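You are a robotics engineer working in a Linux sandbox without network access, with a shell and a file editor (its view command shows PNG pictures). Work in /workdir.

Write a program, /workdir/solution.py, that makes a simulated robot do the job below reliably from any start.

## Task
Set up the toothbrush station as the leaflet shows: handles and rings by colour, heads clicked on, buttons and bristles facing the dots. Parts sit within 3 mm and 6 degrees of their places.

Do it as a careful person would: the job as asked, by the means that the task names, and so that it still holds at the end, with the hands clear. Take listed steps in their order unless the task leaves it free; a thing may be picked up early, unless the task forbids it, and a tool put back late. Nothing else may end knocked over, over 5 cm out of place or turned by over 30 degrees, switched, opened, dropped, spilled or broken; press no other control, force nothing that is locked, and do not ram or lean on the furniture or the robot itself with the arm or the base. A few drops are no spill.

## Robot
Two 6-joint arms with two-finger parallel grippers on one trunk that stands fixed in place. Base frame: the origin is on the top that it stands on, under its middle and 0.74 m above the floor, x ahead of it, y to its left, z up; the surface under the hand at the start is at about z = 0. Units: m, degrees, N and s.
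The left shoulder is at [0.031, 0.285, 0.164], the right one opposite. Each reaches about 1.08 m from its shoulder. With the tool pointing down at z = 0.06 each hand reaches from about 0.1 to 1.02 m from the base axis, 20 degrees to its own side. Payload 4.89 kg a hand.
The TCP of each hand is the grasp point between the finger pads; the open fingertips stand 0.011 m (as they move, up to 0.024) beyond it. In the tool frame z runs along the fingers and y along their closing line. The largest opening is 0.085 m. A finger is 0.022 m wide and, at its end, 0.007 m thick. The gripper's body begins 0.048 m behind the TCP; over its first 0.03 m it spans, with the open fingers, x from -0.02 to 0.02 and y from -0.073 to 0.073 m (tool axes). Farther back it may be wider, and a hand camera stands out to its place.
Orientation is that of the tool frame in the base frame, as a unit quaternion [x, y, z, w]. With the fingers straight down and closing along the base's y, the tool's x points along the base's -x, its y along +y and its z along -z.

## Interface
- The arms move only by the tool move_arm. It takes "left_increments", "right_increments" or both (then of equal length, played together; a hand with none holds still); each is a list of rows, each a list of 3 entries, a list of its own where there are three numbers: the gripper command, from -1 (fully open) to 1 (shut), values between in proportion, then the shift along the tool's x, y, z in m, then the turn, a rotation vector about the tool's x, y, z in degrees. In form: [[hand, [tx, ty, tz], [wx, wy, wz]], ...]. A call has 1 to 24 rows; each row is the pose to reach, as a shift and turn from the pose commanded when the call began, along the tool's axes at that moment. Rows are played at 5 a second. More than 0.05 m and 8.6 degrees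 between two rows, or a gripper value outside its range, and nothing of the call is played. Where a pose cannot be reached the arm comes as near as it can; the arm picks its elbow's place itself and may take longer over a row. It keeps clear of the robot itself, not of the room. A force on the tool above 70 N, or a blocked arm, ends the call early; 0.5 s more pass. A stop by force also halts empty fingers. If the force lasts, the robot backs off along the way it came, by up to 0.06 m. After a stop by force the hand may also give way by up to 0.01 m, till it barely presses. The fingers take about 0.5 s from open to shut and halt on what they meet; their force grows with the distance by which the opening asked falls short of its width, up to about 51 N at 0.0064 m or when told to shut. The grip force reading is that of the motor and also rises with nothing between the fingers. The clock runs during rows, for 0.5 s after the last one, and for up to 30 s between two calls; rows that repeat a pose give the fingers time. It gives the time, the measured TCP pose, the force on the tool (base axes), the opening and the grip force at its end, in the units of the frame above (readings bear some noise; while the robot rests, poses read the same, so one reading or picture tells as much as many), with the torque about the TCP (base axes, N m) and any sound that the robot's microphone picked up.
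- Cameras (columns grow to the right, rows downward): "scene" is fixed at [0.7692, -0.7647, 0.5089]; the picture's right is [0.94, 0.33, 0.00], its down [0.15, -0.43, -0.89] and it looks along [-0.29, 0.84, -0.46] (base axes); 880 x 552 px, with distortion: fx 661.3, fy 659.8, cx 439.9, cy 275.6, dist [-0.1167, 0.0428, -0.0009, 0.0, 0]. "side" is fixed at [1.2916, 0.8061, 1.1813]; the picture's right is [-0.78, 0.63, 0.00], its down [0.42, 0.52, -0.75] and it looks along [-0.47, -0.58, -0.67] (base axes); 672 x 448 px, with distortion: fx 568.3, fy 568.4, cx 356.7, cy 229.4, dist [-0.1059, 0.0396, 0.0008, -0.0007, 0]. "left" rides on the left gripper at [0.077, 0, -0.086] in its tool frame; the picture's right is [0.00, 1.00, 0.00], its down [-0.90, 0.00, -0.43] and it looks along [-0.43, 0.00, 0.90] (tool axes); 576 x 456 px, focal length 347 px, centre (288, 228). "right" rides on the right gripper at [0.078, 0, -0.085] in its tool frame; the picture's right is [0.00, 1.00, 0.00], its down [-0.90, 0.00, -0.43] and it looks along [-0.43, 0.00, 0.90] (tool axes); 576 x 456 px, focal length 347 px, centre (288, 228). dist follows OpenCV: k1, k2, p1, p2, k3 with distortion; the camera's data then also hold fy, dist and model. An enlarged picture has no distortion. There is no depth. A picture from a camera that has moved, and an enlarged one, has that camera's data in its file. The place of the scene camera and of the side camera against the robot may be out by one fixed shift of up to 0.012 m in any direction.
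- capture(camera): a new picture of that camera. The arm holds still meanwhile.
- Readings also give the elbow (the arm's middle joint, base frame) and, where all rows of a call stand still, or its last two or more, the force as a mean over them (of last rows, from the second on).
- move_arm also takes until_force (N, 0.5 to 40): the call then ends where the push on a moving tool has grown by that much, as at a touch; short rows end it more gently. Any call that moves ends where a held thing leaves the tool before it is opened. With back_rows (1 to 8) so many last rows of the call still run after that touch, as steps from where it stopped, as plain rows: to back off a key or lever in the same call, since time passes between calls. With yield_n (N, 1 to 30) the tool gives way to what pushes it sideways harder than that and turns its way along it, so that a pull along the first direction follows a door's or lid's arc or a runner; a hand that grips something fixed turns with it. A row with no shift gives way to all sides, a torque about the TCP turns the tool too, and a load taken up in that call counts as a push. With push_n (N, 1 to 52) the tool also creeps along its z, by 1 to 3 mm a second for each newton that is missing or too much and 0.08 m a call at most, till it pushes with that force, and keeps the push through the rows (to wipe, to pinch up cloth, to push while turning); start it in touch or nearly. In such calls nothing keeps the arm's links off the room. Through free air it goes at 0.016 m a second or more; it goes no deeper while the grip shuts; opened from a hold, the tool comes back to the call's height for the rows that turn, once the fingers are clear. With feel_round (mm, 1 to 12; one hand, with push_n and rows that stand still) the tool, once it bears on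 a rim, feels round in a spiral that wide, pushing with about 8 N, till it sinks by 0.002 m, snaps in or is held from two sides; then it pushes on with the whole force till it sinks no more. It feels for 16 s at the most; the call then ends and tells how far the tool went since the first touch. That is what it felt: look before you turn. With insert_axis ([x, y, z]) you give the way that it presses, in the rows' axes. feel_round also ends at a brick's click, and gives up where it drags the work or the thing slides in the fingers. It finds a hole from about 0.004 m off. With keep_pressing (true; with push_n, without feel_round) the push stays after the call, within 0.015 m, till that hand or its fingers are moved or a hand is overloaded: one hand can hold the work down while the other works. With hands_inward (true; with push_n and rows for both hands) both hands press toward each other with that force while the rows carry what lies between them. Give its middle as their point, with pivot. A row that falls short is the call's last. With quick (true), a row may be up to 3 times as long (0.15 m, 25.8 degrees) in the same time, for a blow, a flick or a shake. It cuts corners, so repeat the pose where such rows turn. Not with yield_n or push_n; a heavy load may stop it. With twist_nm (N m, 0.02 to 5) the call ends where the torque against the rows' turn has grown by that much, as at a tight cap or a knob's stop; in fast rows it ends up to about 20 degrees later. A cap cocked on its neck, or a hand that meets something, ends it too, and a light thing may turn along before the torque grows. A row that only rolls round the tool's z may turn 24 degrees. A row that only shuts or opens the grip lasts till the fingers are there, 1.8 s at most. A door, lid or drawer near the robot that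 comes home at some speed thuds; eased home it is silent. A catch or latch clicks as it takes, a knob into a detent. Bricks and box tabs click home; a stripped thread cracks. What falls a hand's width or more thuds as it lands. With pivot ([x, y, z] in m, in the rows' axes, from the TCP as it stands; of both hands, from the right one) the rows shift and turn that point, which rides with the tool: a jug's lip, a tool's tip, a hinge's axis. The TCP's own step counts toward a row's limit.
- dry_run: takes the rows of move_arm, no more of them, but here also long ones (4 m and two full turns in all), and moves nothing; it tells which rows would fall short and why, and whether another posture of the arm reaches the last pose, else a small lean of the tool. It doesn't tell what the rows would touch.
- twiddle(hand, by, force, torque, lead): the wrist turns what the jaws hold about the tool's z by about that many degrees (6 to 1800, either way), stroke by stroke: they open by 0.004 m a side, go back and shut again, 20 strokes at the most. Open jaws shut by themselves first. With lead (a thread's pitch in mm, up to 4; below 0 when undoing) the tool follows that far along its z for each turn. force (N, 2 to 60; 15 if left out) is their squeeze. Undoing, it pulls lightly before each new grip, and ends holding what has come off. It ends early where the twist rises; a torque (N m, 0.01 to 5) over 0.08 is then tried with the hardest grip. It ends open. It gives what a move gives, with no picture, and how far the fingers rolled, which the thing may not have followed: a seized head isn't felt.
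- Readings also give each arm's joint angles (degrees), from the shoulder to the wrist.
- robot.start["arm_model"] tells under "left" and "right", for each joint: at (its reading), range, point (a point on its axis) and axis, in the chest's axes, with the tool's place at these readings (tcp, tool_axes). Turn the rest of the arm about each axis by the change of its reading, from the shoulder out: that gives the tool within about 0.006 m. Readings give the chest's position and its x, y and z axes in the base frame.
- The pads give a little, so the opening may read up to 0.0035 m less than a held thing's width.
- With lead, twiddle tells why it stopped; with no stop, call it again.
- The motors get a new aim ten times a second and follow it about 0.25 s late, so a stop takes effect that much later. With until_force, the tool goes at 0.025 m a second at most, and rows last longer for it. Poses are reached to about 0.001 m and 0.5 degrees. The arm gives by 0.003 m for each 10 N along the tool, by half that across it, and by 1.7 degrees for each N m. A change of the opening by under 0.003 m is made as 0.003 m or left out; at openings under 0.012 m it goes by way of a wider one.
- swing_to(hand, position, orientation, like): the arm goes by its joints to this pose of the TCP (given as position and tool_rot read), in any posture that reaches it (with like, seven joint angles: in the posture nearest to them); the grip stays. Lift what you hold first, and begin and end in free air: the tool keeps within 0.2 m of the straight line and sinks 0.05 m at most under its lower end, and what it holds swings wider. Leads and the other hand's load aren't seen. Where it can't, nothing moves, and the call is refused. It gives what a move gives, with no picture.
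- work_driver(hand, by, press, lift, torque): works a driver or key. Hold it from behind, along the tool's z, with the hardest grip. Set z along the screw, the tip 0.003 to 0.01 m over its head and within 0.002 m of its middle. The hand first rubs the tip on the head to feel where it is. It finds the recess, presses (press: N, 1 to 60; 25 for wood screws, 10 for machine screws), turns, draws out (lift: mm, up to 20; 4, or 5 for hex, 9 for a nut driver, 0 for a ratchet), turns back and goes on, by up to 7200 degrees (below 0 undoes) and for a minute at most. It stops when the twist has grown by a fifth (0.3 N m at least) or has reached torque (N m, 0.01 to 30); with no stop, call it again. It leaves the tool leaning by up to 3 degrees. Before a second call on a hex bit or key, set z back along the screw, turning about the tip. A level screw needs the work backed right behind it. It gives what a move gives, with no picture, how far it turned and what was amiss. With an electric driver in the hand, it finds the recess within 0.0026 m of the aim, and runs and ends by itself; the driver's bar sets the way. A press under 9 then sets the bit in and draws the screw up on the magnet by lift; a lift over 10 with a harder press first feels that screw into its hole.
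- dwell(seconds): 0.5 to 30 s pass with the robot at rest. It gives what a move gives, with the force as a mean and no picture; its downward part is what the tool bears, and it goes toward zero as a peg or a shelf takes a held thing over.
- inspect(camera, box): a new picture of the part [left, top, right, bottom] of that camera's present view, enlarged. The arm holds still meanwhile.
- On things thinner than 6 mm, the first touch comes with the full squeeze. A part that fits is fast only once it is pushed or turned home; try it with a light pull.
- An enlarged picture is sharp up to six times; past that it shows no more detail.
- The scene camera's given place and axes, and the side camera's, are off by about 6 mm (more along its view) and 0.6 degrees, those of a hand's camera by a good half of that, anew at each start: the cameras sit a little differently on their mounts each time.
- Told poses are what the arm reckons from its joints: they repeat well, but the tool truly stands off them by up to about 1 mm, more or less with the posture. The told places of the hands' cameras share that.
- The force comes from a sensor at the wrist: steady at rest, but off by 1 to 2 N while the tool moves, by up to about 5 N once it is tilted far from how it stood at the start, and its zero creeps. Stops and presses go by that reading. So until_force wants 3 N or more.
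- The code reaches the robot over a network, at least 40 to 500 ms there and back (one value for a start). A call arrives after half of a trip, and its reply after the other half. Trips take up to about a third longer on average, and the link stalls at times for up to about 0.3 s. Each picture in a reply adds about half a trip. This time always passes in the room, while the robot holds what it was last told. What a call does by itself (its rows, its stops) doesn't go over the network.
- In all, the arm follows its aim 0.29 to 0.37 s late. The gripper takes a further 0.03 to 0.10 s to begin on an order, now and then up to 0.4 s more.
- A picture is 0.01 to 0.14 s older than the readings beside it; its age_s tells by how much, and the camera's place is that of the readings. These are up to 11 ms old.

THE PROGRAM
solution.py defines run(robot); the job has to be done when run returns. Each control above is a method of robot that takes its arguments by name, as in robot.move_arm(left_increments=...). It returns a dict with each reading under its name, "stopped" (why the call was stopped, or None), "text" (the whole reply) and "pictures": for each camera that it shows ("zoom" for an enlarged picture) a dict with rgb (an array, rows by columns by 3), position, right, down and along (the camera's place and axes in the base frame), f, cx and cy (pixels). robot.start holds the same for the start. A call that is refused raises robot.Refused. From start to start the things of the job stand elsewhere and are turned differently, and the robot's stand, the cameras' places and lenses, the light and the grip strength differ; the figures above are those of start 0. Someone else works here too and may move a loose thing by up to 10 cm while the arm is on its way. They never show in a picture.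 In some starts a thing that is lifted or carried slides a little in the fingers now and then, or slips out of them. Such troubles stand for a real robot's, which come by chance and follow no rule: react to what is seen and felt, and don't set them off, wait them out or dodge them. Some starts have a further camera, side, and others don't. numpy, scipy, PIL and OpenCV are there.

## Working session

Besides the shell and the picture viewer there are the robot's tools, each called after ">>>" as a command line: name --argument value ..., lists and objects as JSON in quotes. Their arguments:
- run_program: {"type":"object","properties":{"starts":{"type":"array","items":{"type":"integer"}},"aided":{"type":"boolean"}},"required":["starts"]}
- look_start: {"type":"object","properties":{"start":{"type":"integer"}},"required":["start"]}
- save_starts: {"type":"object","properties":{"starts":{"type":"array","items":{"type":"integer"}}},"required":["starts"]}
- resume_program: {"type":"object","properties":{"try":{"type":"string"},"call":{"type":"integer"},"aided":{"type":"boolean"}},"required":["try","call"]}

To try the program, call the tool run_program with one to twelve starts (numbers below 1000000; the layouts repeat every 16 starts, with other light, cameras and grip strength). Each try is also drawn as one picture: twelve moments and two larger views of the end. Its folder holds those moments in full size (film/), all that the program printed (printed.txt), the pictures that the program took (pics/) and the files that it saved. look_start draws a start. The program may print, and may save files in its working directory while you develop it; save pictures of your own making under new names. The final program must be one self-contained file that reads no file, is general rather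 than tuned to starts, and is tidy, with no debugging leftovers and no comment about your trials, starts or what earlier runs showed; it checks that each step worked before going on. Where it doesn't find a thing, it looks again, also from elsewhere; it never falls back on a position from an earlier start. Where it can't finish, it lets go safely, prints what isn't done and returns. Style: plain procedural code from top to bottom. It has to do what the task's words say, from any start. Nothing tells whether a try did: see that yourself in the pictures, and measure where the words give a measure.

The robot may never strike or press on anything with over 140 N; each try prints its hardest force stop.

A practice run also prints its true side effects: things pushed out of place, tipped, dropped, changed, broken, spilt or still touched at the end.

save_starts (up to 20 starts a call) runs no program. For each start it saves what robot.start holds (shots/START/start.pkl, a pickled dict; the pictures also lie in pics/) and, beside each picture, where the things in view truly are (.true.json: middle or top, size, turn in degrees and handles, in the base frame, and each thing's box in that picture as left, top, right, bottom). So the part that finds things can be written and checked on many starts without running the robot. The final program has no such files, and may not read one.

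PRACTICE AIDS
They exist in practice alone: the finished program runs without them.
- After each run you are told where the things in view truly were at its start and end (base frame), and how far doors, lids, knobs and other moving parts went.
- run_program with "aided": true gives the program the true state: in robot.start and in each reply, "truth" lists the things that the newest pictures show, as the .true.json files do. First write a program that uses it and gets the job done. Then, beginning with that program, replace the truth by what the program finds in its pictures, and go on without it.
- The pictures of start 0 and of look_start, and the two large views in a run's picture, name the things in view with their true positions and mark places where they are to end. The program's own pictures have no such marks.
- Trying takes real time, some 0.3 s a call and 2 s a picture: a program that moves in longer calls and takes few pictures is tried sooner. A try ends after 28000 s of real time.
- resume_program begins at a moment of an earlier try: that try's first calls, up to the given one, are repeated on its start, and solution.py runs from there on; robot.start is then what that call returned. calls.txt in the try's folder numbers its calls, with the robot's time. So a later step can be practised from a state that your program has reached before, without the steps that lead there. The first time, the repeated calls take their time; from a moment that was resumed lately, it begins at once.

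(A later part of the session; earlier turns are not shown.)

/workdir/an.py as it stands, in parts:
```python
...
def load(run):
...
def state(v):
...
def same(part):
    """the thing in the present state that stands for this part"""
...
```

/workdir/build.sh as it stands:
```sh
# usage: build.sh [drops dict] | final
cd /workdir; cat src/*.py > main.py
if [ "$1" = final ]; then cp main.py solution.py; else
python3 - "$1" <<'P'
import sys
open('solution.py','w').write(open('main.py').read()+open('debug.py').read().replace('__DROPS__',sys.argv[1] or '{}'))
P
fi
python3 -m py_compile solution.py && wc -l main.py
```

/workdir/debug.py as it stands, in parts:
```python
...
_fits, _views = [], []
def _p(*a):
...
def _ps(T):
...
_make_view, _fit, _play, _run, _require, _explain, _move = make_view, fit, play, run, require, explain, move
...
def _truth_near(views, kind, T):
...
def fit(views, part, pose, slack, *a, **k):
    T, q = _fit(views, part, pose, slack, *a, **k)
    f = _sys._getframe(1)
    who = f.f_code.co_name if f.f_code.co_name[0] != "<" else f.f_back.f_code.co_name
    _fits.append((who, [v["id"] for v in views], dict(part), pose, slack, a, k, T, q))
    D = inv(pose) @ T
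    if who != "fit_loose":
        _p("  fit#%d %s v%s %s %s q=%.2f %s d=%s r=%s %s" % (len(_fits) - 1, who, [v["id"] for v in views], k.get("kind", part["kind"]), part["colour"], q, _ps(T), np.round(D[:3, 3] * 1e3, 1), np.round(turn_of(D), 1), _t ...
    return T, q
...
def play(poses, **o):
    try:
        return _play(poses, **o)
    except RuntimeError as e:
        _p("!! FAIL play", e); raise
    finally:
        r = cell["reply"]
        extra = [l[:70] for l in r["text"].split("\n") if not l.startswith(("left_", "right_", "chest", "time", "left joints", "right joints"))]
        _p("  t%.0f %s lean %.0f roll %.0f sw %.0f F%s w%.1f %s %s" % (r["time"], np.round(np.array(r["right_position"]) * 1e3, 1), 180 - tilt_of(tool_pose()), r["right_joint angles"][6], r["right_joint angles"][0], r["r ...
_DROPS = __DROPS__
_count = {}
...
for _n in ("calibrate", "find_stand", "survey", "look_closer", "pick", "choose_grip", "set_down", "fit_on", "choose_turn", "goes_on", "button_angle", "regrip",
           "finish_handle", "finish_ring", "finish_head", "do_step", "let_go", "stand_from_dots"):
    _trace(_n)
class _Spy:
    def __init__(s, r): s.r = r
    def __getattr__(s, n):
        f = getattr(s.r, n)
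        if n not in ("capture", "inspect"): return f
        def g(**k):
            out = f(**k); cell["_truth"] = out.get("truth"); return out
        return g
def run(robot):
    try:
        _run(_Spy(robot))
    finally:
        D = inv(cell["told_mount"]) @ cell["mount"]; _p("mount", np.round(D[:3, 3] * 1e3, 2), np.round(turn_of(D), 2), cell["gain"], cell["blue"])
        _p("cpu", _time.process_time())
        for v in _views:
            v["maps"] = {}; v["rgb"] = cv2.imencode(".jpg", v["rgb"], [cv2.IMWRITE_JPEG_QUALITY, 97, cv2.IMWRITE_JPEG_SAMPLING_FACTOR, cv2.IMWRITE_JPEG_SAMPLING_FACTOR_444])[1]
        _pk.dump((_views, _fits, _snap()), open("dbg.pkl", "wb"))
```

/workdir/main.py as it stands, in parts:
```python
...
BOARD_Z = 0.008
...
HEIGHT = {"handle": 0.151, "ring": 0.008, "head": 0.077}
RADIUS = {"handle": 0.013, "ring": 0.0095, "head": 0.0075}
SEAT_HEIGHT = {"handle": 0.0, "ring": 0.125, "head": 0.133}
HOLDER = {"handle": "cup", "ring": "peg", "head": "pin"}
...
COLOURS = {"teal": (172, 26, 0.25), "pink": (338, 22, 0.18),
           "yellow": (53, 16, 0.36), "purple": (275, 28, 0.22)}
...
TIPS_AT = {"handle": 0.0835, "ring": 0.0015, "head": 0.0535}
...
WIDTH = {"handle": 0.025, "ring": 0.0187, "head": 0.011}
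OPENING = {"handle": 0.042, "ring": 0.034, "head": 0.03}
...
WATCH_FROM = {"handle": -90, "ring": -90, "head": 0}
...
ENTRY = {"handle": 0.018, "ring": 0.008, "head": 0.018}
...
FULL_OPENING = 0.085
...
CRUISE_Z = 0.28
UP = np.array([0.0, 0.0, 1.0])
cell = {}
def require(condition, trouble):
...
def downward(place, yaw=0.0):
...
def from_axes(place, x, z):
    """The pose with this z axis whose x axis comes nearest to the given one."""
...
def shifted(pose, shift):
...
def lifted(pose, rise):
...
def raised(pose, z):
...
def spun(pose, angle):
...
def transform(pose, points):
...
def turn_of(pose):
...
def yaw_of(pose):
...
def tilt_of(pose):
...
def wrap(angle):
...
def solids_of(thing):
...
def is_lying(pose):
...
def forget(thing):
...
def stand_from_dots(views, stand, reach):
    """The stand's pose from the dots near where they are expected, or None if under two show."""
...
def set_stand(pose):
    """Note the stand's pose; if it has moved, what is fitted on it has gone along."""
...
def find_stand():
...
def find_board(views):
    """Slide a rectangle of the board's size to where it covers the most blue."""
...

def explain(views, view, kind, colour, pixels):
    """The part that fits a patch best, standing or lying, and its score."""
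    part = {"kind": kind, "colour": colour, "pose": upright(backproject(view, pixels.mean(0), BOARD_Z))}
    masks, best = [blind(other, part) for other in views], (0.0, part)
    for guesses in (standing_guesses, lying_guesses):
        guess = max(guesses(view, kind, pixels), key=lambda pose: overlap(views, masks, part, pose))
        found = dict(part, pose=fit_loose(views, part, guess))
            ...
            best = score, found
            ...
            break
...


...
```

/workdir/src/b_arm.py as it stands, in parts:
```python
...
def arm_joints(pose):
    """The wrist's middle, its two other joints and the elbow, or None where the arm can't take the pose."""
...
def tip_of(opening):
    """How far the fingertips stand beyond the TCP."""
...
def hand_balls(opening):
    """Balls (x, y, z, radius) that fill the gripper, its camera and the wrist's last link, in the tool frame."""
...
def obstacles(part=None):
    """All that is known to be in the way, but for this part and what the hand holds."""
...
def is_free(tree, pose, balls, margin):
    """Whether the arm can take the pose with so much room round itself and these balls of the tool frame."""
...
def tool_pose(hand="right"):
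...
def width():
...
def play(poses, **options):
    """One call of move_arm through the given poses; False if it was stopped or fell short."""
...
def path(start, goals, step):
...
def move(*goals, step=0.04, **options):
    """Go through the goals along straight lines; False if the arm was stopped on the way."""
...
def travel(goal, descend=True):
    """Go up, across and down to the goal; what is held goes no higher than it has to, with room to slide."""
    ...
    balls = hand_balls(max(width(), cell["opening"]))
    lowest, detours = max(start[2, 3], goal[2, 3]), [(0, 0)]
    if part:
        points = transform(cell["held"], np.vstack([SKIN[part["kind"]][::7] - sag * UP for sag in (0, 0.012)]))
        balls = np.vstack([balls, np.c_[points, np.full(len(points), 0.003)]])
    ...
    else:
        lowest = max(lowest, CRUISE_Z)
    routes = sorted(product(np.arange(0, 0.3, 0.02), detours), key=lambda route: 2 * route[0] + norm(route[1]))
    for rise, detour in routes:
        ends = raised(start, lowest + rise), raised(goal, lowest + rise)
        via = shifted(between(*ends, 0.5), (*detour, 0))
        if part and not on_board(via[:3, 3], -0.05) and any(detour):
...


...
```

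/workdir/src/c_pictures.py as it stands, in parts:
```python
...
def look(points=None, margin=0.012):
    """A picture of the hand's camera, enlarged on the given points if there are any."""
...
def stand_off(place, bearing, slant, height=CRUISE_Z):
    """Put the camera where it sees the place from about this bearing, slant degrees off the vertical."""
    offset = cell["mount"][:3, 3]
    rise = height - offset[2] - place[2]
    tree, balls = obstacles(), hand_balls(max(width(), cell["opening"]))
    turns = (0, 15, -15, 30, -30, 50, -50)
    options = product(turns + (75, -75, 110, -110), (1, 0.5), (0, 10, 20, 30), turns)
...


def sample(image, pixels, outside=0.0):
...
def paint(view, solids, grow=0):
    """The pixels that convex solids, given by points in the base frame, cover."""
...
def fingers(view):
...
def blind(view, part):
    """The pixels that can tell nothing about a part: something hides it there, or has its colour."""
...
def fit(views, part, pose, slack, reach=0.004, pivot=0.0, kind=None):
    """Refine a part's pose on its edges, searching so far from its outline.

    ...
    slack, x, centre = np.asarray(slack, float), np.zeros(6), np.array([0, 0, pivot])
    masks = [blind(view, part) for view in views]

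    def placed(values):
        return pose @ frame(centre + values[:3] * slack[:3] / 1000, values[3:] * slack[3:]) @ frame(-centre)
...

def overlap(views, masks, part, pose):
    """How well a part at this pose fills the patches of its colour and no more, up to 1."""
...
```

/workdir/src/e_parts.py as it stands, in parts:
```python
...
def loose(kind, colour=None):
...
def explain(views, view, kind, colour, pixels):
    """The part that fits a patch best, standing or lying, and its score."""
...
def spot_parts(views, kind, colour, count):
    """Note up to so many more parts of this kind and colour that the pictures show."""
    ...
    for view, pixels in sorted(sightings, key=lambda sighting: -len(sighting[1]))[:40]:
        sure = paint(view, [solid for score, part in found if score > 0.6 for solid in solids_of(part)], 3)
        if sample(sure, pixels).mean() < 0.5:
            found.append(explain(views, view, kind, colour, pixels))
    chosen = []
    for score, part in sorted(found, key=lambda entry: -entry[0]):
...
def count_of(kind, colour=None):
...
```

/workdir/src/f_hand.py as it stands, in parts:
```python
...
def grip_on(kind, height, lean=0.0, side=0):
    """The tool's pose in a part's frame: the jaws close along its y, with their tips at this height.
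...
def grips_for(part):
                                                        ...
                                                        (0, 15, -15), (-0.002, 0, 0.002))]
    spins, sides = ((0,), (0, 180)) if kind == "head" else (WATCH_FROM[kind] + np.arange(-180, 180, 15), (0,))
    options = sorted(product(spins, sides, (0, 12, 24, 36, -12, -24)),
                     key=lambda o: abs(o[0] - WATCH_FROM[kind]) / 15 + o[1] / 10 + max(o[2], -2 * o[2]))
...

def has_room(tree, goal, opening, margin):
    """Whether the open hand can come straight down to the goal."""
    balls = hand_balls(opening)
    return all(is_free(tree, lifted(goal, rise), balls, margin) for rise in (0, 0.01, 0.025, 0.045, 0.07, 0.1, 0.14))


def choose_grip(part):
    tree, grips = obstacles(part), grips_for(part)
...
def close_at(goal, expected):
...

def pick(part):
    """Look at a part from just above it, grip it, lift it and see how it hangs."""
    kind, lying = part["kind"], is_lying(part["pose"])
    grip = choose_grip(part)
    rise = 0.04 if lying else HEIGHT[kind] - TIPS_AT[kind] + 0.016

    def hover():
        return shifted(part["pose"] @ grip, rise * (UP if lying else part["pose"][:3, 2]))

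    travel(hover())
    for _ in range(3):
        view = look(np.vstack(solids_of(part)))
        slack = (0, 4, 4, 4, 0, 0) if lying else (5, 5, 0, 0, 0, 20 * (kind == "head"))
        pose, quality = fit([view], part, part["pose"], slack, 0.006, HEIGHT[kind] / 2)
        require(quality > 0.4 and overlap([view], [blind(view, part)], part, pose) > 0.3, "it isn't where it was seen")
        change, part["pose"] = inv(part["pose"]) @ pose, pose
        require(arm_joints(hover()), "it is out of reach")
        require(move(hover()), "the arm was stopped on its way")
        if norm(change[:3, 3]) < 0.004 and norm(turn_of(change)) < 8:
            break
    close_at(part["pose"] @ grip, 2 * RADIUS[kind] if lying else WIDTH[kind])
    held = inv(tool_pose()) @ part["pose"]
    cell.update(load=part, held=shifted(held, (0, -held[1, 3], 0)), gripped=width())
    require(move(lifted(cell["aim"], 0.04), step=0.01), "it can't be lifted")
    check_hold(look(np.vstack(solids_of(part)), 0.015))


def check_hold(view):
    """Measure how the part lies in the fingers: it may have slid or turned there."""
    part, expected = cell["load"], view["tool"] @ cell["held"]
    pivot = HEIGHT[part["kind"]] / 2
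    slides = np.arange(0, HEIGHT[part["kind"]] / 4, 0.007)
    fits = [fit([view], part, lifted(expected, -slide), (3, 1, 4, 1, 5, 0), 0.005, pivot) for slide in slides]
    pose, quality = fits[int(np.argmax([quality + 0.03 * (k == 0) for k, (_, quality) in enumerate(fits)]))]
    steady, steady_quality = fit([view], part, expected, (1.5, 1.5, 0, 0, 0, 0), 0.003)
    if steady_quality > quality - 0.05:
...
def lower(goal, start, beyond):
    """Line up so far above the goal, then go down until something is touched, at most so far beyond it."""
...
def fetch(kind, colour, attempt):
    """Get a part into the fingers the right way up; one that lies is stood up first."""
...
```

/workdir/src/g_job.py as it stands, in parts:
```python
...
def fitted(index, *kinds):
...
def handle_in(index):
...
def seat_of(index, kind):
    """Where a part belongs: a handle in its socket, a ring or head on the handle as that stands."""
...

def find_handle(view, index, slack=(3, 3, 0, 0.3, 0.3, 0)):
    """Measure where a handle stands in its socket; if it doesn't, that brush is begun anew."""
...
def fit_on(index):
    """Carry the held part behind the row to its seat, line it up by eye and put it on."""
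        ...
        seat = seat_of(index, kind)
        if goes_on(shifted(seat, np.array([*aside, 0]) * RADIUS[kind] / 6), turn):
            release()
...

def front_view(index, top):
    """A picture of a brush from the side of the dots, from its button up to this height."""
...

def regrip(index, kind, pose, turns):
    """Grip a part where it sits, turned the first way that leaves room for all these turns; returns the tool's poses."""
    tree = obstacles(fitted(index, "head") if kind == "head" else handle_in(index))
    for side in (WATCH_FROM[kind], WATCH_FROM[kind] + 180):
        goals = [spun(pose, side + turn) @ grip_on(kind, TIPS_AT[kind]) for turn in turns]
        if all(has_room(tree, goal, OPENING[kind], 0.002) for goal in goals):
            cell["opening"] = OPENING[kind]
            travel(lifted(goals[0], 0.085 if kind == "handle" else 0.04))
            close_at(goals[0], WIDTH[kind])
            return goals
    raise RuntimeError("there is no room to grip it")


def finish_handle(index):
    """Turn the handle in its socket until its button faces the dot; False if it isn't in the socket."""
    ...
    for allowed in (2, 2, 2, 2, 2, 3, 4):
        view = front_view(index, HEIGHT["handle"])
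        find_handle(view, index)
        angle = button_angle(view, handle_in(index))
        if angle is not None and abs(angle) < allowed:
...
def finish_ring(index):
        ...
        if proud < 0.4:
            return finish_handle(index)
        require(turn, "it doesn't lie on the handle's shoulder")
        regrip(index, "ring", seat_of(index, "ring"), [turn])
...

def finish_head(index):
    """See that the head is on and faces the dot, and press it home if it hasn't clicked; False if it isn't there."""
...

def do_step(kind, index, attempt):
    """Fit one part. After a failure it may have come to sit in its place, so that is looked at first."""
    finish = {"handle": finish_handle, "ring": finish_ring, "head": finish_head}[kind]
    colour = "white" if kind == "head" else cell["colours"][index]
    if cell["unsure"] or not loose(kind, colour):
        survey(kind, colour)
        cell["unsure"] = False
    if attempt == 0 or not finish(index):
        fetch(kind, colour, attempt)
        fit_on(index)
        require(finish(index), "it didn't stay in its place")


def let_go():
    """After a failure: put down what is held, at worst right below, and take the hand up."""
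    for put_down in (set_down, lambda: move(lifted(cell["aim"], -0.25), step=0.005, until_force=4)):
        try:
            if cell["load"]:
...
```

```bash
cd /workdir && cat > /tmp/ed.py <<'E'
def sub(f,a,b):
    p='/workdir/src/'+f if not f.startswith('/') else f
    s=open(p).read()
    assert s.count(a)==1,(f,s.count(a),a[:80])
    open(p,'w').write(s.replace(a,b))
def func(f,name,new):
    """replace a whole top-level function"""
    import re
    p='/workdir/src/'+f
    s=open(p).read()
    mm=re.search(r'^def '+name+r'\(.*?(?=^\S|\Z)',s[:],re.S|re.M)
    i=s.index('def '+name+'(') if s.startswith('def '+name+'(') else s.index('\ndef '+name+'(')+1
    m2=re.search(r'\n\n\n(?=\S)|\n*\Z',s[i:])
    open(p,'w').write(s[:i]+new.strip('\n')+s[i+m2.start():])
E
cat > /tmp/e1.py <<'E'
import sys; sys.path.insert(0,'/tmp')
from ed import *
# travel: separate end heights
sub('b_arm.py','''    lowest, detours = max(start[2, 3], goal[2, 3]), [(0, 0)]
    if part:
''','''    lowest, detours = CRUISE_Z, [(0, 0)]
    if part:
        lowest = max(start[2, 3], goal[2, 3])
''')
sub('b_arm.py','''    else:
        lowest = max(lowest, CRUISE_Z)
''','')
sub('b_arm.py','''        ends = raised(start, lowest + rise), raised(goal, lowest + rise)
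''','''        ends = [raised(end, max(end[2, 3], lowest + rise)) for end in (start, goal)]
''')
# 1
sub('c_pictures.py','''    offset = cell["mount"][:3, 3]
    rise = height - offset[2] - place[2]
    tree, balls = obstacles(), hand_balls(max(width(), cell["opening"]))
''','''    offset, cell["opening"] = cell["mount"][:3, 3], FULL_OPENING
    rise = height - offset[2] - place[2]
    tree, balls = obstacles(), hand_balls(FULL_OPENING)
''')
# 2
sub('c_pictures.py','''    masks = [blind(view, part) for view in views]

    def placed''','''    masks = [paint(view, fingers(view)) if kind == "button" else blind(view, part) for view in views]

    def placed''')
# 4
sub('e_parts.py','''        sure = paint(view, [solid for score, part in found if score > 0.6 for solid in solids_of(part)], 3)
        if sample(sure, pixels).mean() < 0.5:
            found.append(explain(views, view, kind, colour, pixels))
''','''        sure = [part for score, part in found if score > 0.6]
        if len(sure) < count and sample(paint(view, sum(map(solids_of, sure), []), 3), pixels).mean() < 0.5:
            found.append(explain(views, view, kind, colour, pixels))
''')
func('e_parts.py','survey','''
def survey(bearing):
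    """Look along the board from one side and note the stand's place and the parts that are not known yet."""
    first, views = len(cell["things"]) == 1, []
    for y in (0.24, 0.12, 0, -0.12, -0.24):
        stand_off(transform(cell["board"], (0, y, 0)), yaw_of(cell["board"]) + bearing, 17, 0.33)
        views.append(look())
    if cell["unsure"]:
        stand = stand_from_dots(views, cell["stand"]["pose"], 0.012)
        set_stand(find_stand() if stand is None else stand)
        for thing in [thing for kind in HEIGHT for thing in loose(kind)]:
            forget(thing)
        cell["unsure"] = False
    if first:
        find_board(views)
    for kind, colour in [*product(("handle", "ring"), COLOURS), ("head", "white")]:
        missing = (4 if kind == "head" else 1) - count_of(kind, colour)
        for part in spot_parts(views, kind, colour, missing) if missing > 0 else []:
            if first and tilt_of(part["pose"]) < 1:
                cell["things"].append({"kind": HOLDER[kind], "colour": "", "pose": raised(part["pose"], BOARD_Z)})
''')
func('g_job.py','do_step','''
def do_step(kind, index, attempt):
    """Fit one part. After a failure it may have come to sit in its place, so that is looked at first."""
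    finish = {"handle": finish_handle, "ring": finish_ring, "head": finish_head}[kind]
    colour = "white" if kind == "head" else cell["colours"][index]
    unsure = cell["unsure"]
    if unsure:
        survey(180)
    if attempt > 0 and finish(index):
        return
    for bearing in (0, 90, -90, 180):
        if not loose(kind, colour) or (unsure and count_of("handle") < 4):
            survey(bearing)
    fetch(kind, colour, attempt)
    fit_on(index)
    require(finish(index), "it didn't stay in its place")
''')
# has_room, grips_for, pick
func('f_hand.py','has_room','''
def has_room(tree, goal, opening, margin):
    """Whether the open hand can come straight down to the goal."""
    balls = hand_balls(opening)
    return (all(is_free(tree, lifted(goal, rise), balls, margin) for rise in (0, 0.01, 0.025, 0.045, 0.07, 0.1, 0.14))
            and arm_joints(raised(goal, CRUISE_Z + 0.02)) is not None)
''')
sub('f_hand.py','''    spins, sides = ((0,), (0, 180)) if kind == "head" else (WATCH_FROM[kind] + np.arange(-180, 180, 15), (0,))
''','''    spins, sides = (0,), (0, 180)
    if kind != "head":
        pose = from_axes(pose[:3, 3], cell["stand"]["pose"][:3, 0], pose[:3, 2])
        spins, sides = WATCH_FROM[kind] + np.arange(-180, 180, 15), (0,)
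''')
func('f_hand.py','pick','''
def pick(part):
    """Look at a part from just above it, grip it, lift it and see how it hangs."""
    kind, lying = part["kind"], is_lying(part["pose"])
    slack = (0, 4, 4, 4, 0, 0) if lying else (5, 5, 0, 0, 0, 20 * (kind == "head"))

    def hover():
        rise = 0.04 * UP if lying else (HEIGHT[kind] - TIPS_AT[kind] + 0.016) * part["pose"][:3, 2]
        return shifted(part["pose"] @ grip, rise)

    for _ in range(4):
        grip = choose_grip(part)
        travel(hover())
        view = look(np.vstack(solids_of(part)))
        pose, quality = best_fit(view, part, [spun(part["pose"], turn) for turn in range(0, 360, 30 if slack[5] else 360)],
                                 slack, 0.006, HEIGHT[kind] / 2)
        require(quality > 0.4 and overlap([view], [blind(view, part)], part, pose) > 0.3, "it isn't where it was seen")
        change, part["pose"] = inv(part["pose"]) @ pose, pose
        if norm(change[:3, 3]) < 0.004 and norm(turn_of(change)) < 8:
            break
    else:
        raise RuntimeError("it can't be made out")
    require(move(hover()), "the arm was stopped on its way")
    close_at(part["pose"] @ grip, 2 * RADIUS[kind] if lying else WIDTH[kind])
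    held = inv(tool_pose()) @ part["pose"]
    cell.update(load=part, held=shifted(held, (0, -held[1, 3], 0)), gripped=width())
    require(move(lifted(cell["aim"], 0.04), step=0.01), "it can't be lifted")
    check_hold(look(np.vstack(solids_of(part)), 0.015))
''')
sub('f_hand.py','''    pivot = HEIGHT[part["kind"]] / 2
    slides = np.arange(0, HEIGHT[part["kind"]] / 4, 0.007)
    fits = [fit([view], part, lifted(expected, -slide), (3, 1, 4, 1, 5, 0), 0.005, pivot) for slide in slides]
    pose, quality = fits[int(np.argmax([quality + 0.03 * (k == 0) for k, (_, quality) in enumerate(fits)]))]
''','''    guesses = [lifted(expected, -slide) for slide in np.arange(0, HEIGHT[part["kind"]] / 4, 0.007)]
    pose, quality = best_fit(view, part, guesses, (3, 1, 4, 1, 5, 0), 0.005, HEIGHT[part["kind"]] / 2)
''')
sub('c_pictures.py','''def overlap(views''','''def best_fit(view, part, guesses, *terms):
    """The best of the fits from several guesses; the first guess is preferred if it does nearly as well."""
    fits = [fit([view], part, guess, *terms) for guess in guesses]
    return fits[int(np.argmax([quality + 0.03 * (k == 0) for k, (_, quality) in enumerate(fits)]))]


def overlap(views''')
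sub('f_hand.py','''            check_hold(look(np.vstack(solids_of(part)), 0.015))
            lower(pose @ inv(cell["held"]), 0.008, 0.006)
''','''            lower(pose @ grip, 0.008, 0.006)
''')
# find_handle
func('g_job.py','find_handle','''
def sees_handle(view, index, slack=(3, 3, 0, 0.3, 0.3, 0)):
    """Measure where a handle stands in its socket; False if it doesn't."""
    handle = handle_in(index)
    pose, quality = fit([view], handle, handle["pose"], slack, 0.004, 0.1)
    if quality < 0.4 or norm((pose - seat_of(index, "handle"))[:3, 3]) > 0.005:
        return False
    handle["pose"] = pose
    return True


def find_handle(view, index, *slack):
    """Measure a handle that is taken to be in its socket; if it doesn't show there, that brush is gone over anew."""
    if not sees_handle(view, index, *slack):
        cell["done"] -= {(kind, index) for kind in HEIGHT}
        raise RuntimeError("the handle isn't in its socket")
''')
func('g_job.py','press','''
def press(limit, home):
    """Push down in short steps until the head snaps on, the force passes the limit or the tool is past home."""
    for _ in range(16):
        if cell["snapped"] or cell["reply"]["right_contact_force"][2] > limit or tool_pose()[2, 3] < home[2, 3] - 0.002:
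            break
        play([lifted(cell["aim"], -0.0015), lifted(cell["aim"], -0.003)])
    play([raised(cell["aim"], tool_pose()[2, 3] - 0.001)] * 2)
''')
func('g_job.py','goes_on','''
def goes_on(seat):
    """Lower the held part to its seat; False if it lands on an edge instead."""
    part = cell["load"]
    kind, cell["snapped"] = part["kind"], False
    lower(seat @ inv(cell["held"]), ENTRY[kind] + 0.005, 0.004)
    if kind != "head":
        return part["pose"][2, 3] - seat[2, 3] < ENTRY[kind] / 2
    press(15, seat @ inv(cell["held"]))
    if part["pose"][2, 3] - seat[2, 3] > 0.0155:
        check_hold(look(np.vstack(solids_of(part))))
        if part["pose"][2, 3] - seat[2, 3] > 0.0155:
            return False
    press(36, seat @ inv(cell["held"]))
    part["clicked"] = cell["snapped"]
    return True
''')
sub('g_job.py','''goes_on(shifted(seat, np.array([*aside, 0]) * RADIUS[kind] / 6), turn)''','''goes_on(shifted(spun(seat, turn), np.array([*aside, 0]) * RADIUS[kind] / 6))''')
func('g_job.py','front_view','''
def front_view(index, top, aside=0):
    """A picture of a brush from the side of the dots, from its button up to this height."""
    pose = seat_of(index, "handle")
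    stand_off(transform(pose, (0, 0, top - 0.04)), yaw_of(pose) + aside, 33 if top < 0.2 else 27, 0.13 + top)
    return look(transform(pose, [(0, 0, 0.04), (0, 0, top)]), 0.02)
''')
func('g_job.py','regrip','''
def regrip(index, kind, pose, turns):
    """Grip a part where it sits, turned the first way that leaves room for all these turns; returns the tool's poses."""
    tree = obstacles(handle_in(index))
    for side in WATCH_FROM[kind] + np.array([0, 180, 30, -30]):
        goals = [spun(pose, side + turn) @ grip_on(kind, TIPS_AT[kind]) for turn in turns]
        if all(has_room(tree, goal, OPENING[kind], 0.002) for goal in goals):
            cell["opening"] = OPENING[kind]
            travel(lifted(goals[0], 0.085 if kind == "handle" else 0.04))
            close_at(goals[0], WIDTH[kind])
            return goals
    raise RuntimeError("there is no room to grip it")
''')
sub('g_job.py','''        view = front_view(index, HEIGHT["handle"])
        find_handle(view, index)
        angle = button_angle''','''        views = (front_view(index, HEIGHT["handle"], aside) for aside in (0, 25))
        view = next((view for view in views if sees_handle(view, index)), None)
        if view is None:
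            cell["things"] = [thing for thing in cell["things"] if thing.get("seat") != index]
            return False
        angle = button_angle''')
func('g_job.py','finish_head','''
def sees_head(head, seat):
    """Measure how a head sits on its handle, from further sides if it doesn't show; False if it isn't there."""
    guesses = [spun(lifted(seat, rise), turn) for turn, rise in product((0, 180), (0, 0.006, 0.012))]
    for aside in (0, 30, -30):
        view = front_view(head["seat"], SEAT_HEIGHT["head"] + HEIGHT["head"], aside)
        pose = best_fit(view, head, guesses, (1, 1.5, 3, 0.5, 0.5, 10), 0.003)[0]
        if overlap([view], [blind(view, head)], head, pose) > 0.35:
            head["pose"] = pose
            return True
    return False


def finish_head(index):
    """See that the head is on and faces the dot, and press it home if it hasn't clicked; False if it isn't there."""
    seat = seat_of(index, "head")
    if not fitted(index, "head"):
        cell["things"].append({"kind": "head", "colour": "white", "pose": seat, "seat": index, "clicked": False})
    head = fitted(index, "head")
    if not sees_head(head, seat):
        forget(head)
        return False
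    if not head["clicked"]:
        top = raised(head["pose"], seat[2, 3]) @ downward((0, 0, HEIGHT["head"] + tip_of(0)), 180)
        cell.update(opening=0.0, snapped=False)
        travel(lifted(top, 0.04))
        lower(top, 0.02, 0.003)
        press(50, top)
        head["clicked"] = cell["snapped"] or abs(tool_pose()[2, 3] - top[2, 3]) < 0.002
        move(lifted(cell["aim"], 0.03))
        require(head["clicked"] and sees_head(head, seat), "it doesn't click on")
    require(abs(wrap(yaw_of(head["pose"]) - yaw_of(seat))) < 6, "its bristles don't face the dot")
    return True
''')
E
python3 /tmp/e1.py && bash build.sh && git status 2>/dev/null | head -1
```

```text
1395 main.py
```

```bash
cd /workdir && cat > /tmp/e2.py <<'E'
import sys; sys.path.insert(0,'/tmp')
from ed import *
sub('g_job.py','''            cell["things"] = [thing for thing in cell["things"] if thing.get("seat") != index]
''','''            cell["things"] = [thing for thing in cell["things"] if thing.get("seat") != index]
            cell["done"] -= {(kind, index) for kind in HEIGHT}
''')
sub('g_job.py','''            return finish_handle(index)
''','''            require(finish_handle(index), "the handle isn't in its socket")
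            return True
''')
E
python3 /tmp/e2.py && bash build.sh && cat > /tmp/t2.py <<'E'
import sys,time; sys.path.insert(0,'/workdir')
from an import *
V,F,C=load('12/3')
def truth(v,kind,T):
    name={"handle": "toothbrush handle", "ringed": "toothbrush handle", "ring": "marker ring", "head": "brush head"}[kind]
    mid=m.transform(T,(0.002*(kind=='head'),0,m.HEIGHT.get(kind,.151)/2))
    ts=[t for t in (v.get('truth') or []) if t['name']==name]
    if not ts: return ''
    t=min(ts,key=lambda t:np.linalg.norm(np.array(t['centre'])-mid))
    return 'err %s dyaw %.1f tilt %s'%(np.round((mid-t['centre'])*1e3,1),m.wrap(m.yaw_of(T)-t['yaw']+90),t['tilt'])
seen=set()
for i,(who,vs,part,p0,slack,a,k,T,q) in enumerate(F):
    v=V[vs[0]]
    if vs[0] in seen: continue
    if who=='pick' and part['kind']=='head' and not m.is_lying(p0):
        seen.add(vs[0]); state(v); p=same(part); t=time.time()
        fits=[m.fit([v],p,m.spun(p0,t_),slack,*a) for t_ in range(0,360,30)]
        P,Q=m.best_fit(v,p,[m.spun(p0,t_) for t_ in range(0,360,30)],slack,*a)
        print('pick v',vs[0],'old q %.2f'%q,truth(v,'head',T),'| new %.2f'%Q,truth(v,'head',P), [round(f[1],2) for f in fits],'%.1fs'%((time.time()-t)/2))
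    if k.get('kind')=='button':
        seen.add(vs[0]); state(v); p=same(part)
        P,Q=m.fit([v],p,p0,slack,*a,**k)
        print('button v',vs[0],part['colour'],'old q %.2f'%q,truth(v,'handle',T),'| new %.2f'%Q,truth(v,'handle',P))
    if who=='finish_head':
        seen.add(vs[0]); state(v); p=same(part)
        g=[m.spun(m.lifted(p0,r),t_) for t_ in (0,180) for r in (0,.006,.012)]
        fits=[m.fit([v],p,x,(1,1.5,3,.5,.5,10),.003) for x in g]
        P,Q=m.best_fit(v,p,g,(1,1.5,3,.5,.5,10),.003)
        print('head v',vs[0],'open %.0f'%(v['opening']*1e3),'q %.2f'%Q,'ov %.2f'%m.overlap([v],[m.blind(v,p)],p,P),truth(v,'head',P),[round(f[1],2) for f in fits])
E
python3 /tmp/t2.py
```

```text
1397 main.py
button v 17 purple old q 0.39 err [ 0.5 -0.5 -1.1] dyaw -2.3 tilt 0 | new 0.49 err [ 0.5 -0.5 -0.6] dyaw -2.9 tilt 0
button v 18 purple old q 0.85 err [-0.4 -0.  -2.8] dyaw 2.8 tilt 0 | new 0.72 err [-0.4 -0.  -1. ] dyaw -0.0 tilt 0
button v 19 purple old q 0.90 err [-0.4  0.1 -2.6] dyaw -1.9 tilt 0 | new 0.71 err [-0.4  0.1 -0.9] dyaw 0.3 tilt 0
button v 20 purple old q 0.83 err [ 0.2  0.  -2.6] dyaw -2.2 tilt 0 | new 0.71 err [ 0.2  0.  -1. ] dyaw -0.3 tilt 0
button v 25 yellow old q 0.00 err [-0.   0.1 -2.5] dyaw -0.1 tilt 0 | new 0.71 err [-0.   0.1 -1. ] dyaw -0.1 tilt 0
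button v 26 yellow old q 0.57 err [-0.5 -0.1 -0.3] dyaw -4.7 tilt 0 | new 0.55 err [-0.5 -0.1 -0.3] dyaw -4.7 tilt 0
button v 27 yellow old q 0.71 err [-0.2 -0.3 -2.8] dyaw -1.0 tilt 0 | new 0.71 err [-0.2 -0.3 -1.2] dyaw -0.6 tilt 0
button v 28 yellow old q 0.73 err [-0.4 -0.5 -2.7] dyaw -0.7 tilt 0 | new 0.71 err [-0.4 -0.5 -1.2] dyaw 0.3 tilt 0
button v 33 pink old q 0.24 err [ 0.  -0.2 -2.9] dyaw 86.5 tilt 0 | new 0.34 err [ 0.  -0.2 -3.3] dyaw 84.7 tilt 0
button v 34 pink old q 0.24 err [-0.2  0.5 -1.6] dyaw 1.4 tilt 0 | new 0.26 err [-0.2  0.5 -1.6] dyaw 1.3 tilt 0
button v 35 pink old q 0.72 err [ 0.5 -0.3 -3. ] dyaw 0.9 tilt 0 | new 0.69 err [ 0.5 -0.3 -1.1] dyaw -1.0 tilt 0
button v 36 pink old q 0.71 err [-0.4 -0.3 -2.6] dyaw -0.8 tilt 0 | new 0.69 err [-0.4 -0.3 -1. ] dyaw 0.1 tilt 0
button v 41 teal old q 0.23 err [-0.3  0.2 -2.8] dyaw -150.5 tilt 0 | new 0.23 err [-0.3  0.2 -2.6] dyaw -150.6 tilt 0
button v 42 teal old q 0.31 err [-0.4  0.1 -2. ] dyaw -0.4 tilt 0 | new 0.57 err [-0.4  0.1 -0.6] dyaw 1.8 tilt 0
button v 43 teal old q 0.24 err [-0.2  0.  -1.4] dyaw -2.3 tilt 0 | new 0.44 err [-0.2  0.  -0.6] dyaw -3.1 tilt 0
button v 44 teal old q 0.29 err [-0.   0.  -2.7] dyaw -61.0 tilt 0 | new 0.29 err [-0.   0.  -2.6] dyaw -60.9 tilt 0
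button v 45 teal old q 0.33 err [-0.3  0.2 -2.5] dyaw -150.9 tilt 0 | new 0.26 err [-0.3  0.2 -2.6] dyaw -150.8 tilt 0
button v 46 teal old q 0.36 err [-0.1  0.2 -1.7] dyaw 0.4 tilt 0 | new 0.60 err [-0.1  0.2 -0.5] dyaw 2.0 tilt 0
button v 47 teal old q 1.00 err [ 0.6 -0.2 -2.8] dyaw -3.9 tilt 0 | new 0.71 err [ 0.6 -0.3 -0.8] dyaw -0.1 tilt 0
button v 73 purple old q 0.83 err [ 0.5 -0.  -2.3] dyaw 2.0 tilt 0 | new 0.71 err [ 0.5 -0.  -0.5] dyaw -0.2 tilt 0
button v 74 purple old q 0.77 err [ 0.1  0.5 -2. ] dyaw -0.3 tilt 0 | new 0.70 err [ 0.1  0.5 -0.4] dyaw 0.8 tilt 0
button v 75 purple old q 0.73 err [ 0.5 -0.6 -2.2] dyaw -0.9 tilt 0 | new 0.69 err [ 0.5 -0.6 -0.6] dyaw 0.6 tilt 0
button v 101 yellow old q 0.76 err [-0.  -0.7 -2.4] dyaw -1.7 tilt 0 | new 0.70 err [-0.  -0.7 -0.6] dyaw 0.6 tilt 0
button v 127 pink old q 0.89 err [ 0.  -0.3 -2.6] dyaw -3.2 tilt 0 | new 0.70 err [ 0.  -0.3 -0.6] dyaw 0.2 tilt 0
button v 128 pink old q 0.65 err [-0.3  0.  -2.3] dyaw -0.2 tilt 0 | new 0.71 err [-0.3 -0.  -0.7] dyaw -0.4 tilt 0
button v 129 pink old q 0.00 err [ 0.5 -0.1 -2.5] dyaw -0.3 tilt 0 | new 0.68 err [ 0.5 -0.1 -0. ] dyaw 0.1 tilt 0
button v 130 pink old q 0.54 err [-0.4  0.5  1.3] dyaw -9.1 tilt 0 | new 0.55 err [-0.4  0.5  1.3] dyaw -9.1 tilt 0
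button v 131 pink old q 0.69 err [-0.1 -0.3 -2.6] dyaw 0.2 tilt 0 | new 0.68 err [-0.1 -0.3 -0.7] dyaw -0.5 tilt 0
button v 132 pink old q 0.00 err [-0.4  0.1 -2.5] dyaw 0.3 tilt 0 | new 0.70 err [-0.4  0.1 -0.9] dyaw -0.3 tilt 0
button v 133 pink old q 0.52 err [0.2 0.4 0.2] dyaw -5.6 tilt 0 | new 0.54 err [0.2 0.4 0.1] dyaw -5.7 tilt 0
button v 155 pink old q 0.73 err [-0.  -0.2 -2.7] dyaw 4.0 tilt 0 | new 0.69 err [-0.  -0.2 -0.5] dyaw -0.3 tilt 0
button v 156 pink old q 0.00 err [-0.6  0.1 -2.5] dyaw -0.1 tilt 0 | new 0.71 err [-0.6  0.1 -1.1] dyaw 0.2 tilt 0
button v 157 pink old q 0.28 err [ 1.6 -0.4 -9.8] dyaw -175.4 tilt 0 | new 0.28 err [ 1.6 -0.4 -9.4] dyaw -175.5 tilt 0
button v 158 pink old q 0.25 err [ 0.4  0.4 -3.7] dyaw 109.5 tilt 0 | new 0.23 err [ 0.4  0.4 -3. ] dyaw 108.3 tilt 0
button v 159 pink old q 0.49 err [0.2 0.4 1.8] dyaw 9.8 tilt 0 | new 0.47 err [0.2 0.4 1.8] dyaw 9.9 tilt 0
button v 160 pink old q 0.81 err [ 0.7  0.4 -2. ] dyaw -0.7 tilt 0 | new 0.67 err [0.7 0.4 0.1] dyaw 0.3 tilt 0
button v 161 pink old q 0.80 err [-0.   0.1 -3.2] dyaw -2.0 tilt 0 | new 0.69 err [-0.   0.1 -1.5] dyaw 0.3 tilt 0
button v 187 teal old q 1.00 err [-0.5 -0.6 -2.5] dyaw -3.9 tilt 0 | new 0.71 err [-0.5 -0.6 -0.5] dyaw -0.1 tilt 0
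button v 188 teal old q 0.88 err [ 0.4  0.  -2.5] dyaw 4.0 tilt 0 | new 0.71 err [ 0.4  0.  -0.4] dyaw 0.3 tilt 0
button v 189 teal old q 0.86 err [ 0.2 -0.5 -2.1] dyaw -1.2 tilt 0 | new 0.70 err [ 0.2 -0.5 -0.3] dyaw 0.3 tilt 0
button v 190 teal old q 0.63 err [-0.3 -0.5 -2.1] dyaw 0.7 tilt 0 | new 0.71 err [-0.3 -0.5 -0.6] dyaw 0.1 tilt 0
pick v 191 old q 0.79 err [ 0.4 -0.4 -0.5] dyaw -1.3 tilt 0 | new 0.79 err [ 0.4 -0.4 -0.5] dyaw -1.3 tilt 0 [0.79, 0.73, 0.53, 0.37, 0.48, 0.48, 0.49, 0.46, 0.45, 0.42, 0.5, 0.64] 0.4s
head v 194 open 30 q 1.00 ov 0.00 err [-0.4 -0.3 -0.9] dyaw -0.9 tilt 0 [1.0, 0.96, 0.96, 1.0, 0.96, 0.96]
head v 200 open 85 q 0.77 ov 0.84 err [-0.8 -0.  -1.3] dyaw 0.3 tilt 0 [0.77, 0.74, 0.51, 0.63, 0.59, 0.61]
head v 201 open 30 q 1.00 ov 0.00 err [-1.2 -0.1 -2. ] dyaw -1.4 tilt 1 [1.0, 0.69, 0.69, 1.0, 0.69, 0.69]
pick v 202 old q 0.79 err [-0.7  0.3 -0.5] dyaw -1.3 tilt 0 | new 0.79 err [-0.7  0.3 -0.5] dyaw -1.2 tilt 0 [0.79, 0.65, 0.52, 0.36, 0.48, 0.47, 0.48, 0.46, 0.46, 0.41, 0.51, 0.72] 0.3s
button v 234 purple old q 0.58 err [-3.5 -0.2 -8.1] dyaw -1.0 tilt 0 | new 0.72 err [-3.5 -0.2 -7. ] dyaw 0.1 tilt 0
pick v 368 old q 0.78 err [ 0.3 -0.3 -0.5] dyaw -1.9 tilt 0 | new 0.78 err [ 0.3 -0.3 -0.5] dyaw -2.0 tilt 0 [0.78, 0.78, 0.56, 0.36, 0.51, 0.48, 0.48, 0.46, 0.45, 0.47, 0.48, 0.49] 0.4s
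head v 371 open 30 q 0.00 ov 0.00 err [-0.1 -0.4 -0.5] dyaw -1.4 tilt 0 [0.0, 0.0, 0.0, 0.0, 0.0, 0.0]
head v 377 open 85 q 0.72 ov 0.72 err [-0.1 -0.3 -1.5] dyaw -1.2 tilt 0 [0.72, 0.71, 0.49, 0.59, 0.56, 0.57]
head v 378 open 30 q 0.00 ov 0.00 err [-2.1 -1.4 -0.5] dyaw -1.4 tilt 1 [0.0, 0.0, 0.0, 0.0, 0.0, 0.0]
pick v 379 old q 0.50 err [-1.3 -0.3 -0.5] dyaw -35.6 tilt 0 | new 0.69 err [-1.   0.7 -0.5] dyaw -5.3 tilt 0 [0.5, 0.69, 0.63, 0.44, 0.41, 0.45, 0.44, 0.43, 0.42, 0.38, 0.4, 0.5] 0.4s
head v 385 open 85 q 0.86 ov 0.64 err [-1.9 -0.5 -3.6] dyaw 0.8 tilt 1 [0.86, 0.74, 0.46, 0.7, 0.57, 0.55]
head v 386 open 30 q 0.00 ov 0.00 err [-2.1 -1.4 -0.5] dyaw -2.2 tilt 0 [0.0, 0.0, 0.0, 0.0, 0.0, 0.0]
head v 400 open 85 q 0.89 ov 0.62 err [-1.6  0.4 -3.6] dyaw 0.5 tilt 1 [0.89, 0.44, 0.45, 0.66, 0.59, 0.55]
head v 401 open 30 q 0.00 ov 0.00 err [-3.1 -1.4  0.5] dyaw -2.3 tilt 2 [0.0, 0.0, 0.0, 0.0, 0.0, 0.0]
head v 410 open 85 q 0.91 ov 0.58 err [-2.6  0.2 -4.7] dyaw 0.6 tilt 1 [0.91, 0.88, 0.43, 0.62, 0.64, 0.58]
head v 411 open 30 q 0.00 ov 0.00 err [-3.1 -2.4  0.5] dyaw -3.4 tilt 2 [0.0, 0.0, 0.0, 0.0, 0.0, 0.0]
pick v 412 old q 0.45 err [-2.  -1.  -0.5] dyaw -82.6 tilt 0 | new 0.74 err [-0.4  0.7 -0.5] dyaw -5.5 tilt 0 [0.45, 0.47, 0.74, 0.74, 0.6, 0.5, 0.49, 0.48, 0.45, 0.5, 0.47, 0.45] 0.3s
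pick v 413 old q 0.45 err [-2.  -1.4 -0.5] dyaw -77.6 tilt 0 | new 0.77 err [-0.5  0.3 -0.5] dyaw 0.5 tilt 0 [0.45, 0.48, 0.77, 0.7, 0.55, 0.55, 0.46, 0.43, 0.43, 0.43, 0.43, 0.44] 0.4s
head v 419 open 85 q 0.93 ov 0.59 err [-2.9 -1.1 -4.3] dyaw 0.1 tilt 1 [0.93, 0.88, 0.46, 0.62, 0.65, 0.63]
head v 420 open 30 q 0.00 ov 0.00 err [-3.1 -2.4  0.5] dyaw -3.3 tilt 1 [0.0, 0.0, 0.0, 0.0, 0.0, 0.0]
pick v 421 old q 0.41 err [-2.4 -0.9 -0.5] dyaw -128.6 tilt 0 | new 0.62 err [ 0.3  1.4 -0.5] dyaw -3.1 tilt 0 [0.4, 0.45, 0.46, 0.47, 0.62, 0.58, 0.48, 0.47, 0.44, 0.42, 0.47, 0.49] 0.4s
pick v 422 old q 0.37 err [-2.2 -1.3 -0.5] dyaw -122.4 tilt 0 | new 0.64 err [ 0.3  1.  -0.5] dyaw -4.6 tilt 0 [0.4, 0.43, 0.43, 0.47, 0.64, 0.48, 0.44, 0.43, 0.43, 0.47, 0.47, 0.46] 0.4s
head v 428 open 85 q 0.62 ov 0.53 err [-2.7 -0.8 -4.9] dyaw -10.5 tilt 1 [0.62, 0.38, 0.45, 0.59, 0.56, 0.54]
head v 429 open 30 q 0.00 ov 0.00 err [-3.1 -1.4  0.5] dyaw 6.7 tilt 1 [0.0, 0.0, 0.0, 0.0, 0.0, 0.0]
head v 443 open 85 q 0.88 ov 0.64 err [-3.   0.2 -3.4] dyaw 0.7 tilt 1 [0.88, 0.83, 0.45, 0.63, 0.59, 0.56]
head v 444 open 30 q 0.00 ov 0.00 err [-4.1 -1.4  0.5] dyaw 5.8 tilt 1 [0.0, 0.0, 0.0, 0.0, 0.0, 0.0]
pick v 453 old q 0.46 err [-2.8 -0.7 -0.5] dyaw -143.7 tilt 0 | new 0.65 err [ 0.3  1.3 -0.5] dyaw -3.6 tilt 0 [0.48, 0.45, 0.48, 0.51, 0.65, 0.61, 0.51, 0.51, 0.46, 0.45, 0.52, 0.52] 0.4s
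head v 456 open 30 q 0.00 ov 0.00 err [ 2.4 -1.1 -0.5] dyaw 179.6 tilt 2 [0.0, 0.0, 0.0, 0.0, 0.0, 0.0]
head v 462 open 85 q 0.91 ov 0.77 err [-1.8 -0.1 -3.5] dyaw 0.2 tilt 2 [0.64, 0.62, 0.62, 0.91, 0.76, 0.89]
head v 463 open 30 q 0.00 ov 0.00 err [ 1.4 -2.1 -0.5] dyaw -177.3 tilt 1 [0.0, 0.0, 0.0, 0.0, 0.0, 0.0]
head v 471 open 85 q 0.90 ov 0.77 err [-2.6 -0.3 -4.2] dyaw 0.0 tilt 1 [0.64, 0.65, 0.63, 0.9, 0.9, 0.83]
head v 472 open 30 q 1.00 ov 0.00 err [2.5 0.  5.5] dyaw -178.4 tilt 0 [0.0, 1.0, 0.0, 0.0, 1.0, 0.0]
head v 480 open 85 q 0.90 ov 0.76 err [-1.9  0.1 -4.5] dyaw 0.2 tilt 0 [0.66, 0.67, 0.67, 0.9, 0.79, 0.76]
head v 481 open 30 q 0.85 ov 0.00 err [1.5 0.2 5.5] dyaw -176.5 tilt 1 [0.0, 0.85, 0.0, 0.0, 0.85, 0.0]
head v 489 open 85 q 0.91 ov 0.75 err [-1.9  0.1 -3.9] dyaw 0.8 tilt 1 [0.65, 0.64, 0.64, 0.89, 0.91, 0.82]
head v 490 open 30 q 0.00 ov 0.00 err [ 0.4 -2.1 -0.5] dyaw -177.2 tilt 2 [0.0, 0.0, 0.0, 0.0, 0.0, 0.0]
head v 498 open 85 q 0.90 ov 0.75 err [-2.7  0.1 -3.8] dyaw 0.3 tilt 2 [0.65, 0.64, 0.63, 0.9, 0.9, 0.89]
head v 499 open 30 q 0.00 ov 0.00 err [ 1.4 -3.1 -0.5] dyaw -177.1 tilt 0 [0.0, 0.0, 0.0, 0.0, 0.0, 0.0]
head v 507 open 85 q 0.93 ov 0.77 err [-1.8 -0.5 -3.7] dyaw 0.0 tilt 0 [0.68, 0.69, 0.56, 0.79, 0.93, 0.93]
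head v 508 open 30 q 0.00 ov 0.00 err [ 1.4 -3.1 -0.5] dyaw 175.8 tilt 0 [0.0, 0.0, 0.0, 0.0, 0.0, 0.0]
head v 516 open 85 q 0.92 ov 0.74 err [-1.4 -0.7 -3.7] dyaw -0.7 tilt 0 [0.67, 0.67, 0.67, 0.79, 0.91, 0.92]
head v 517 open 30 q 0.00 ov 0.00 err [ 0.4 -3.1 -0.5] dyaw -177.1 tilt 2 [0.0, 0.0, 0.0, 0.0, 0.0, 0.0]
head v 532 open 85 q 0.00 ov -0.00 err [ -0.5 -62.8  -0.5] dyaw -177.1 tilt 2 [0.0, 0.0, 0.0, 0.0, 0.0, 0.0]
head v 540 open 85 q 0.00 ov -0.00 err [ -0.5 -62.8  -0.5] dyaw -177.0 tilt 2 [0.0, 0.0, 0.0, 0.0, 0.0, 0.0]
head v 548 open 85 q 0.00 ov -0.00 err [ -0.5 -62.8  -0.5] dyaw -177.1 tilt 2 [0.0, 0.0, 0.0, 0.0, 0.0, 0.0]
head v 556 open 85 q 0.00 ov -0.00 err [ -0.5 -62.8  -0.5] dyaw -177.1 tilt 2 [0.0, 0.0, 0.0, 0.0, 0.0, 0.0]
head v 564 open 85 q 0.00 ov -0.00 err [ -0.5 -62.8  -0.5] dyaw -176.9 tilt 2 [0.0, 0.0, 0.0, 0.0, 0.0, 0.0]
head v 572 open 85 q 0.00 ov -0.00 err [ -0.5 -62.8  -0.5] dyaw -177.0 tilt 2 [0.0, 0.0, 0.0, 0.0, 0.0, 0.0]
head v 580 open 85 q 0.00 ov -0.00 err [ -0.5 -62.8  -0.5] dyaw -177.1 tilt 2 [0.0, 0.0, 0.0, 0.0, 0.0, 0.0]
```

```bash
cd /workdir && cat > /tmp/e3.py <<'E'
import sys; sys.path.insert(0,'/tmp')
from ed import *
sub('/workdir/debug.py','''class _Spy:''','''class _Cap(Exception): pass
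_do_step, _let_go = do_step, let_go
def let_go():
    _count["fails"] = _count.get("fails", 0) + 1
    _p("!! LET GO", _sys.exc_info()[1])
    _let_go()
def do_step(*a):
    if cell["reply"]["time"] > 2200 or _count.get("fails", 0) > 6 + sum(v for k, v in _count.items() if k[0] == "x"):
        raise _Cap()
    _do_step(*a)
class _Spy:''')
sub('/workdir/debug.py','''        _run(_Spy(robot))
''','''        _run(_Spy(robot))
    except _Cap:
        print("PRACTICE CAP")
''')
sub('/workdir/debug.py','''        extra = [l[:70] for l in r["text"].split("\\n") if not l.startswith(("left_", "right_", "chest", "time", "left joints", "right joints"))]
''','''        extra = [l[:90] for l in r["text"].split("\\n") if not l.startswith(("left_", "right_", "chest", "time", "left joints", "right joints"))]
        extra = [l for l in extra if "so far" not in l or l not in _count.setdefault("_seen", set())]; _count.setdefault("_seen", set()).update(extra)
        J = arm_joints(tool_pose())
        if J is None: extra.append("MODEL: unreachable")
        elif norm(J[3] - r["right_elbow"]) > 0.03: extra.append("MODEL: elbow off %s" % np.round(J[3] - r["right_elbow"], 3))
''')
sub('/workdir/debug.py','''"finish_handle", "finish_ring"''','''"sees_head", "sees_handle", "finish_handle", "finish_ring"''')
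sub('/workdir/debug.py','''    who = f.f_code.co_name if f.f_code.co_name[0] != "<" else f.f_back.f_code.co_name
''','''    while f.f_code.co_name[0] == "<" or f.f_code.co_name == "best_fit": f = f.f_back
    who = f.f_code.co_name
''')
sub('/workdir/debug.py','''    if who != "fit_loose":
''','''    if who != "fit_loose" and not _count.get("_quiet"):
''')
sub('/workdir/debug.py','''def explain(views''','''_best_fit = best_fit
def best_fit(view, part, guesses, *terms):
    _count["_quiet"] = 1; n = len(_fits)
    T, q = _best_fit(view, part, guesses, *terms)
    _count["_quiet"] = 0
    k = next(i for i in range(n, len(_fits)) if _fits[i][7] is T); D = inv(guesses[0]) @ T
    _p("  best#%d %s v[%d] %s %s q=%.2f %s d=%s r=%s %s %s" % (k, _fits[k][0], view["id"], part["kind"], part["colour"], q, _ps(T), np.round(D[:3, 3] * 1e3, 1), np.round(turn_of(D), 1), _truth_near([view], part["kind"], T), [round(f[8], 2) for f in _fits[n:]]))
    return T, q
def explain(views''')
E
python3 /tmp/e3.py && bash build.sh && python3 -c "
import ast,sys
src=open('/workdir/main.py').read()
t=ast.parse(src)
import builtins
names={n.id for n in ast.walk(t) if isinstance(n,ast.Name) and isinstance(n.ctx,ast.Load)}
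defs={n.id for n in ast.walk(t) if isinstance(n,ast.Name) and isinstance(n.ctx,ast.Store)}|{n.name for n in ast.walk(t) if isinstance(n,(ast.FunctionDef,))}|{a.arg for n in ast.walk(t) if isinstance(n,ast.arguments) for a in n.args+n.kwonlyargs+([n.vararg] if n.vararg else [])+([n.kwarg] if n.kwarg else [])}|{(a.asname or a.name) for n in ast.walk(t) if isinstance(n,(ast.Import,ast.ImportFrom)) for a in n.names}|{n.name for n in ast.walk(t) if isinstance(n,ast.ExceptHandler)}
print('undefined',names-defs-set(dir(builtins)))
top={n.name for n in t.body if isinstance(n,ast.FunctionDef)}|{x.id for n in t.body if isinstance(n,ast.Assign) for tt in n.targets for x in ast.walk(tt) if isinstance(x,ast.Name)}
print('unused',top-names)
"; grep -n "xhandle\|k\[0\] ==" solution.py | head
```

```text
1397 main.py
undefined set()
unused {'run'}
1499:    if cell["reply"]["time"] > 2200 or _count.get("fails", 0) > 6 + sum(v for k, v in _count.items() if k[0] == "x"):
```

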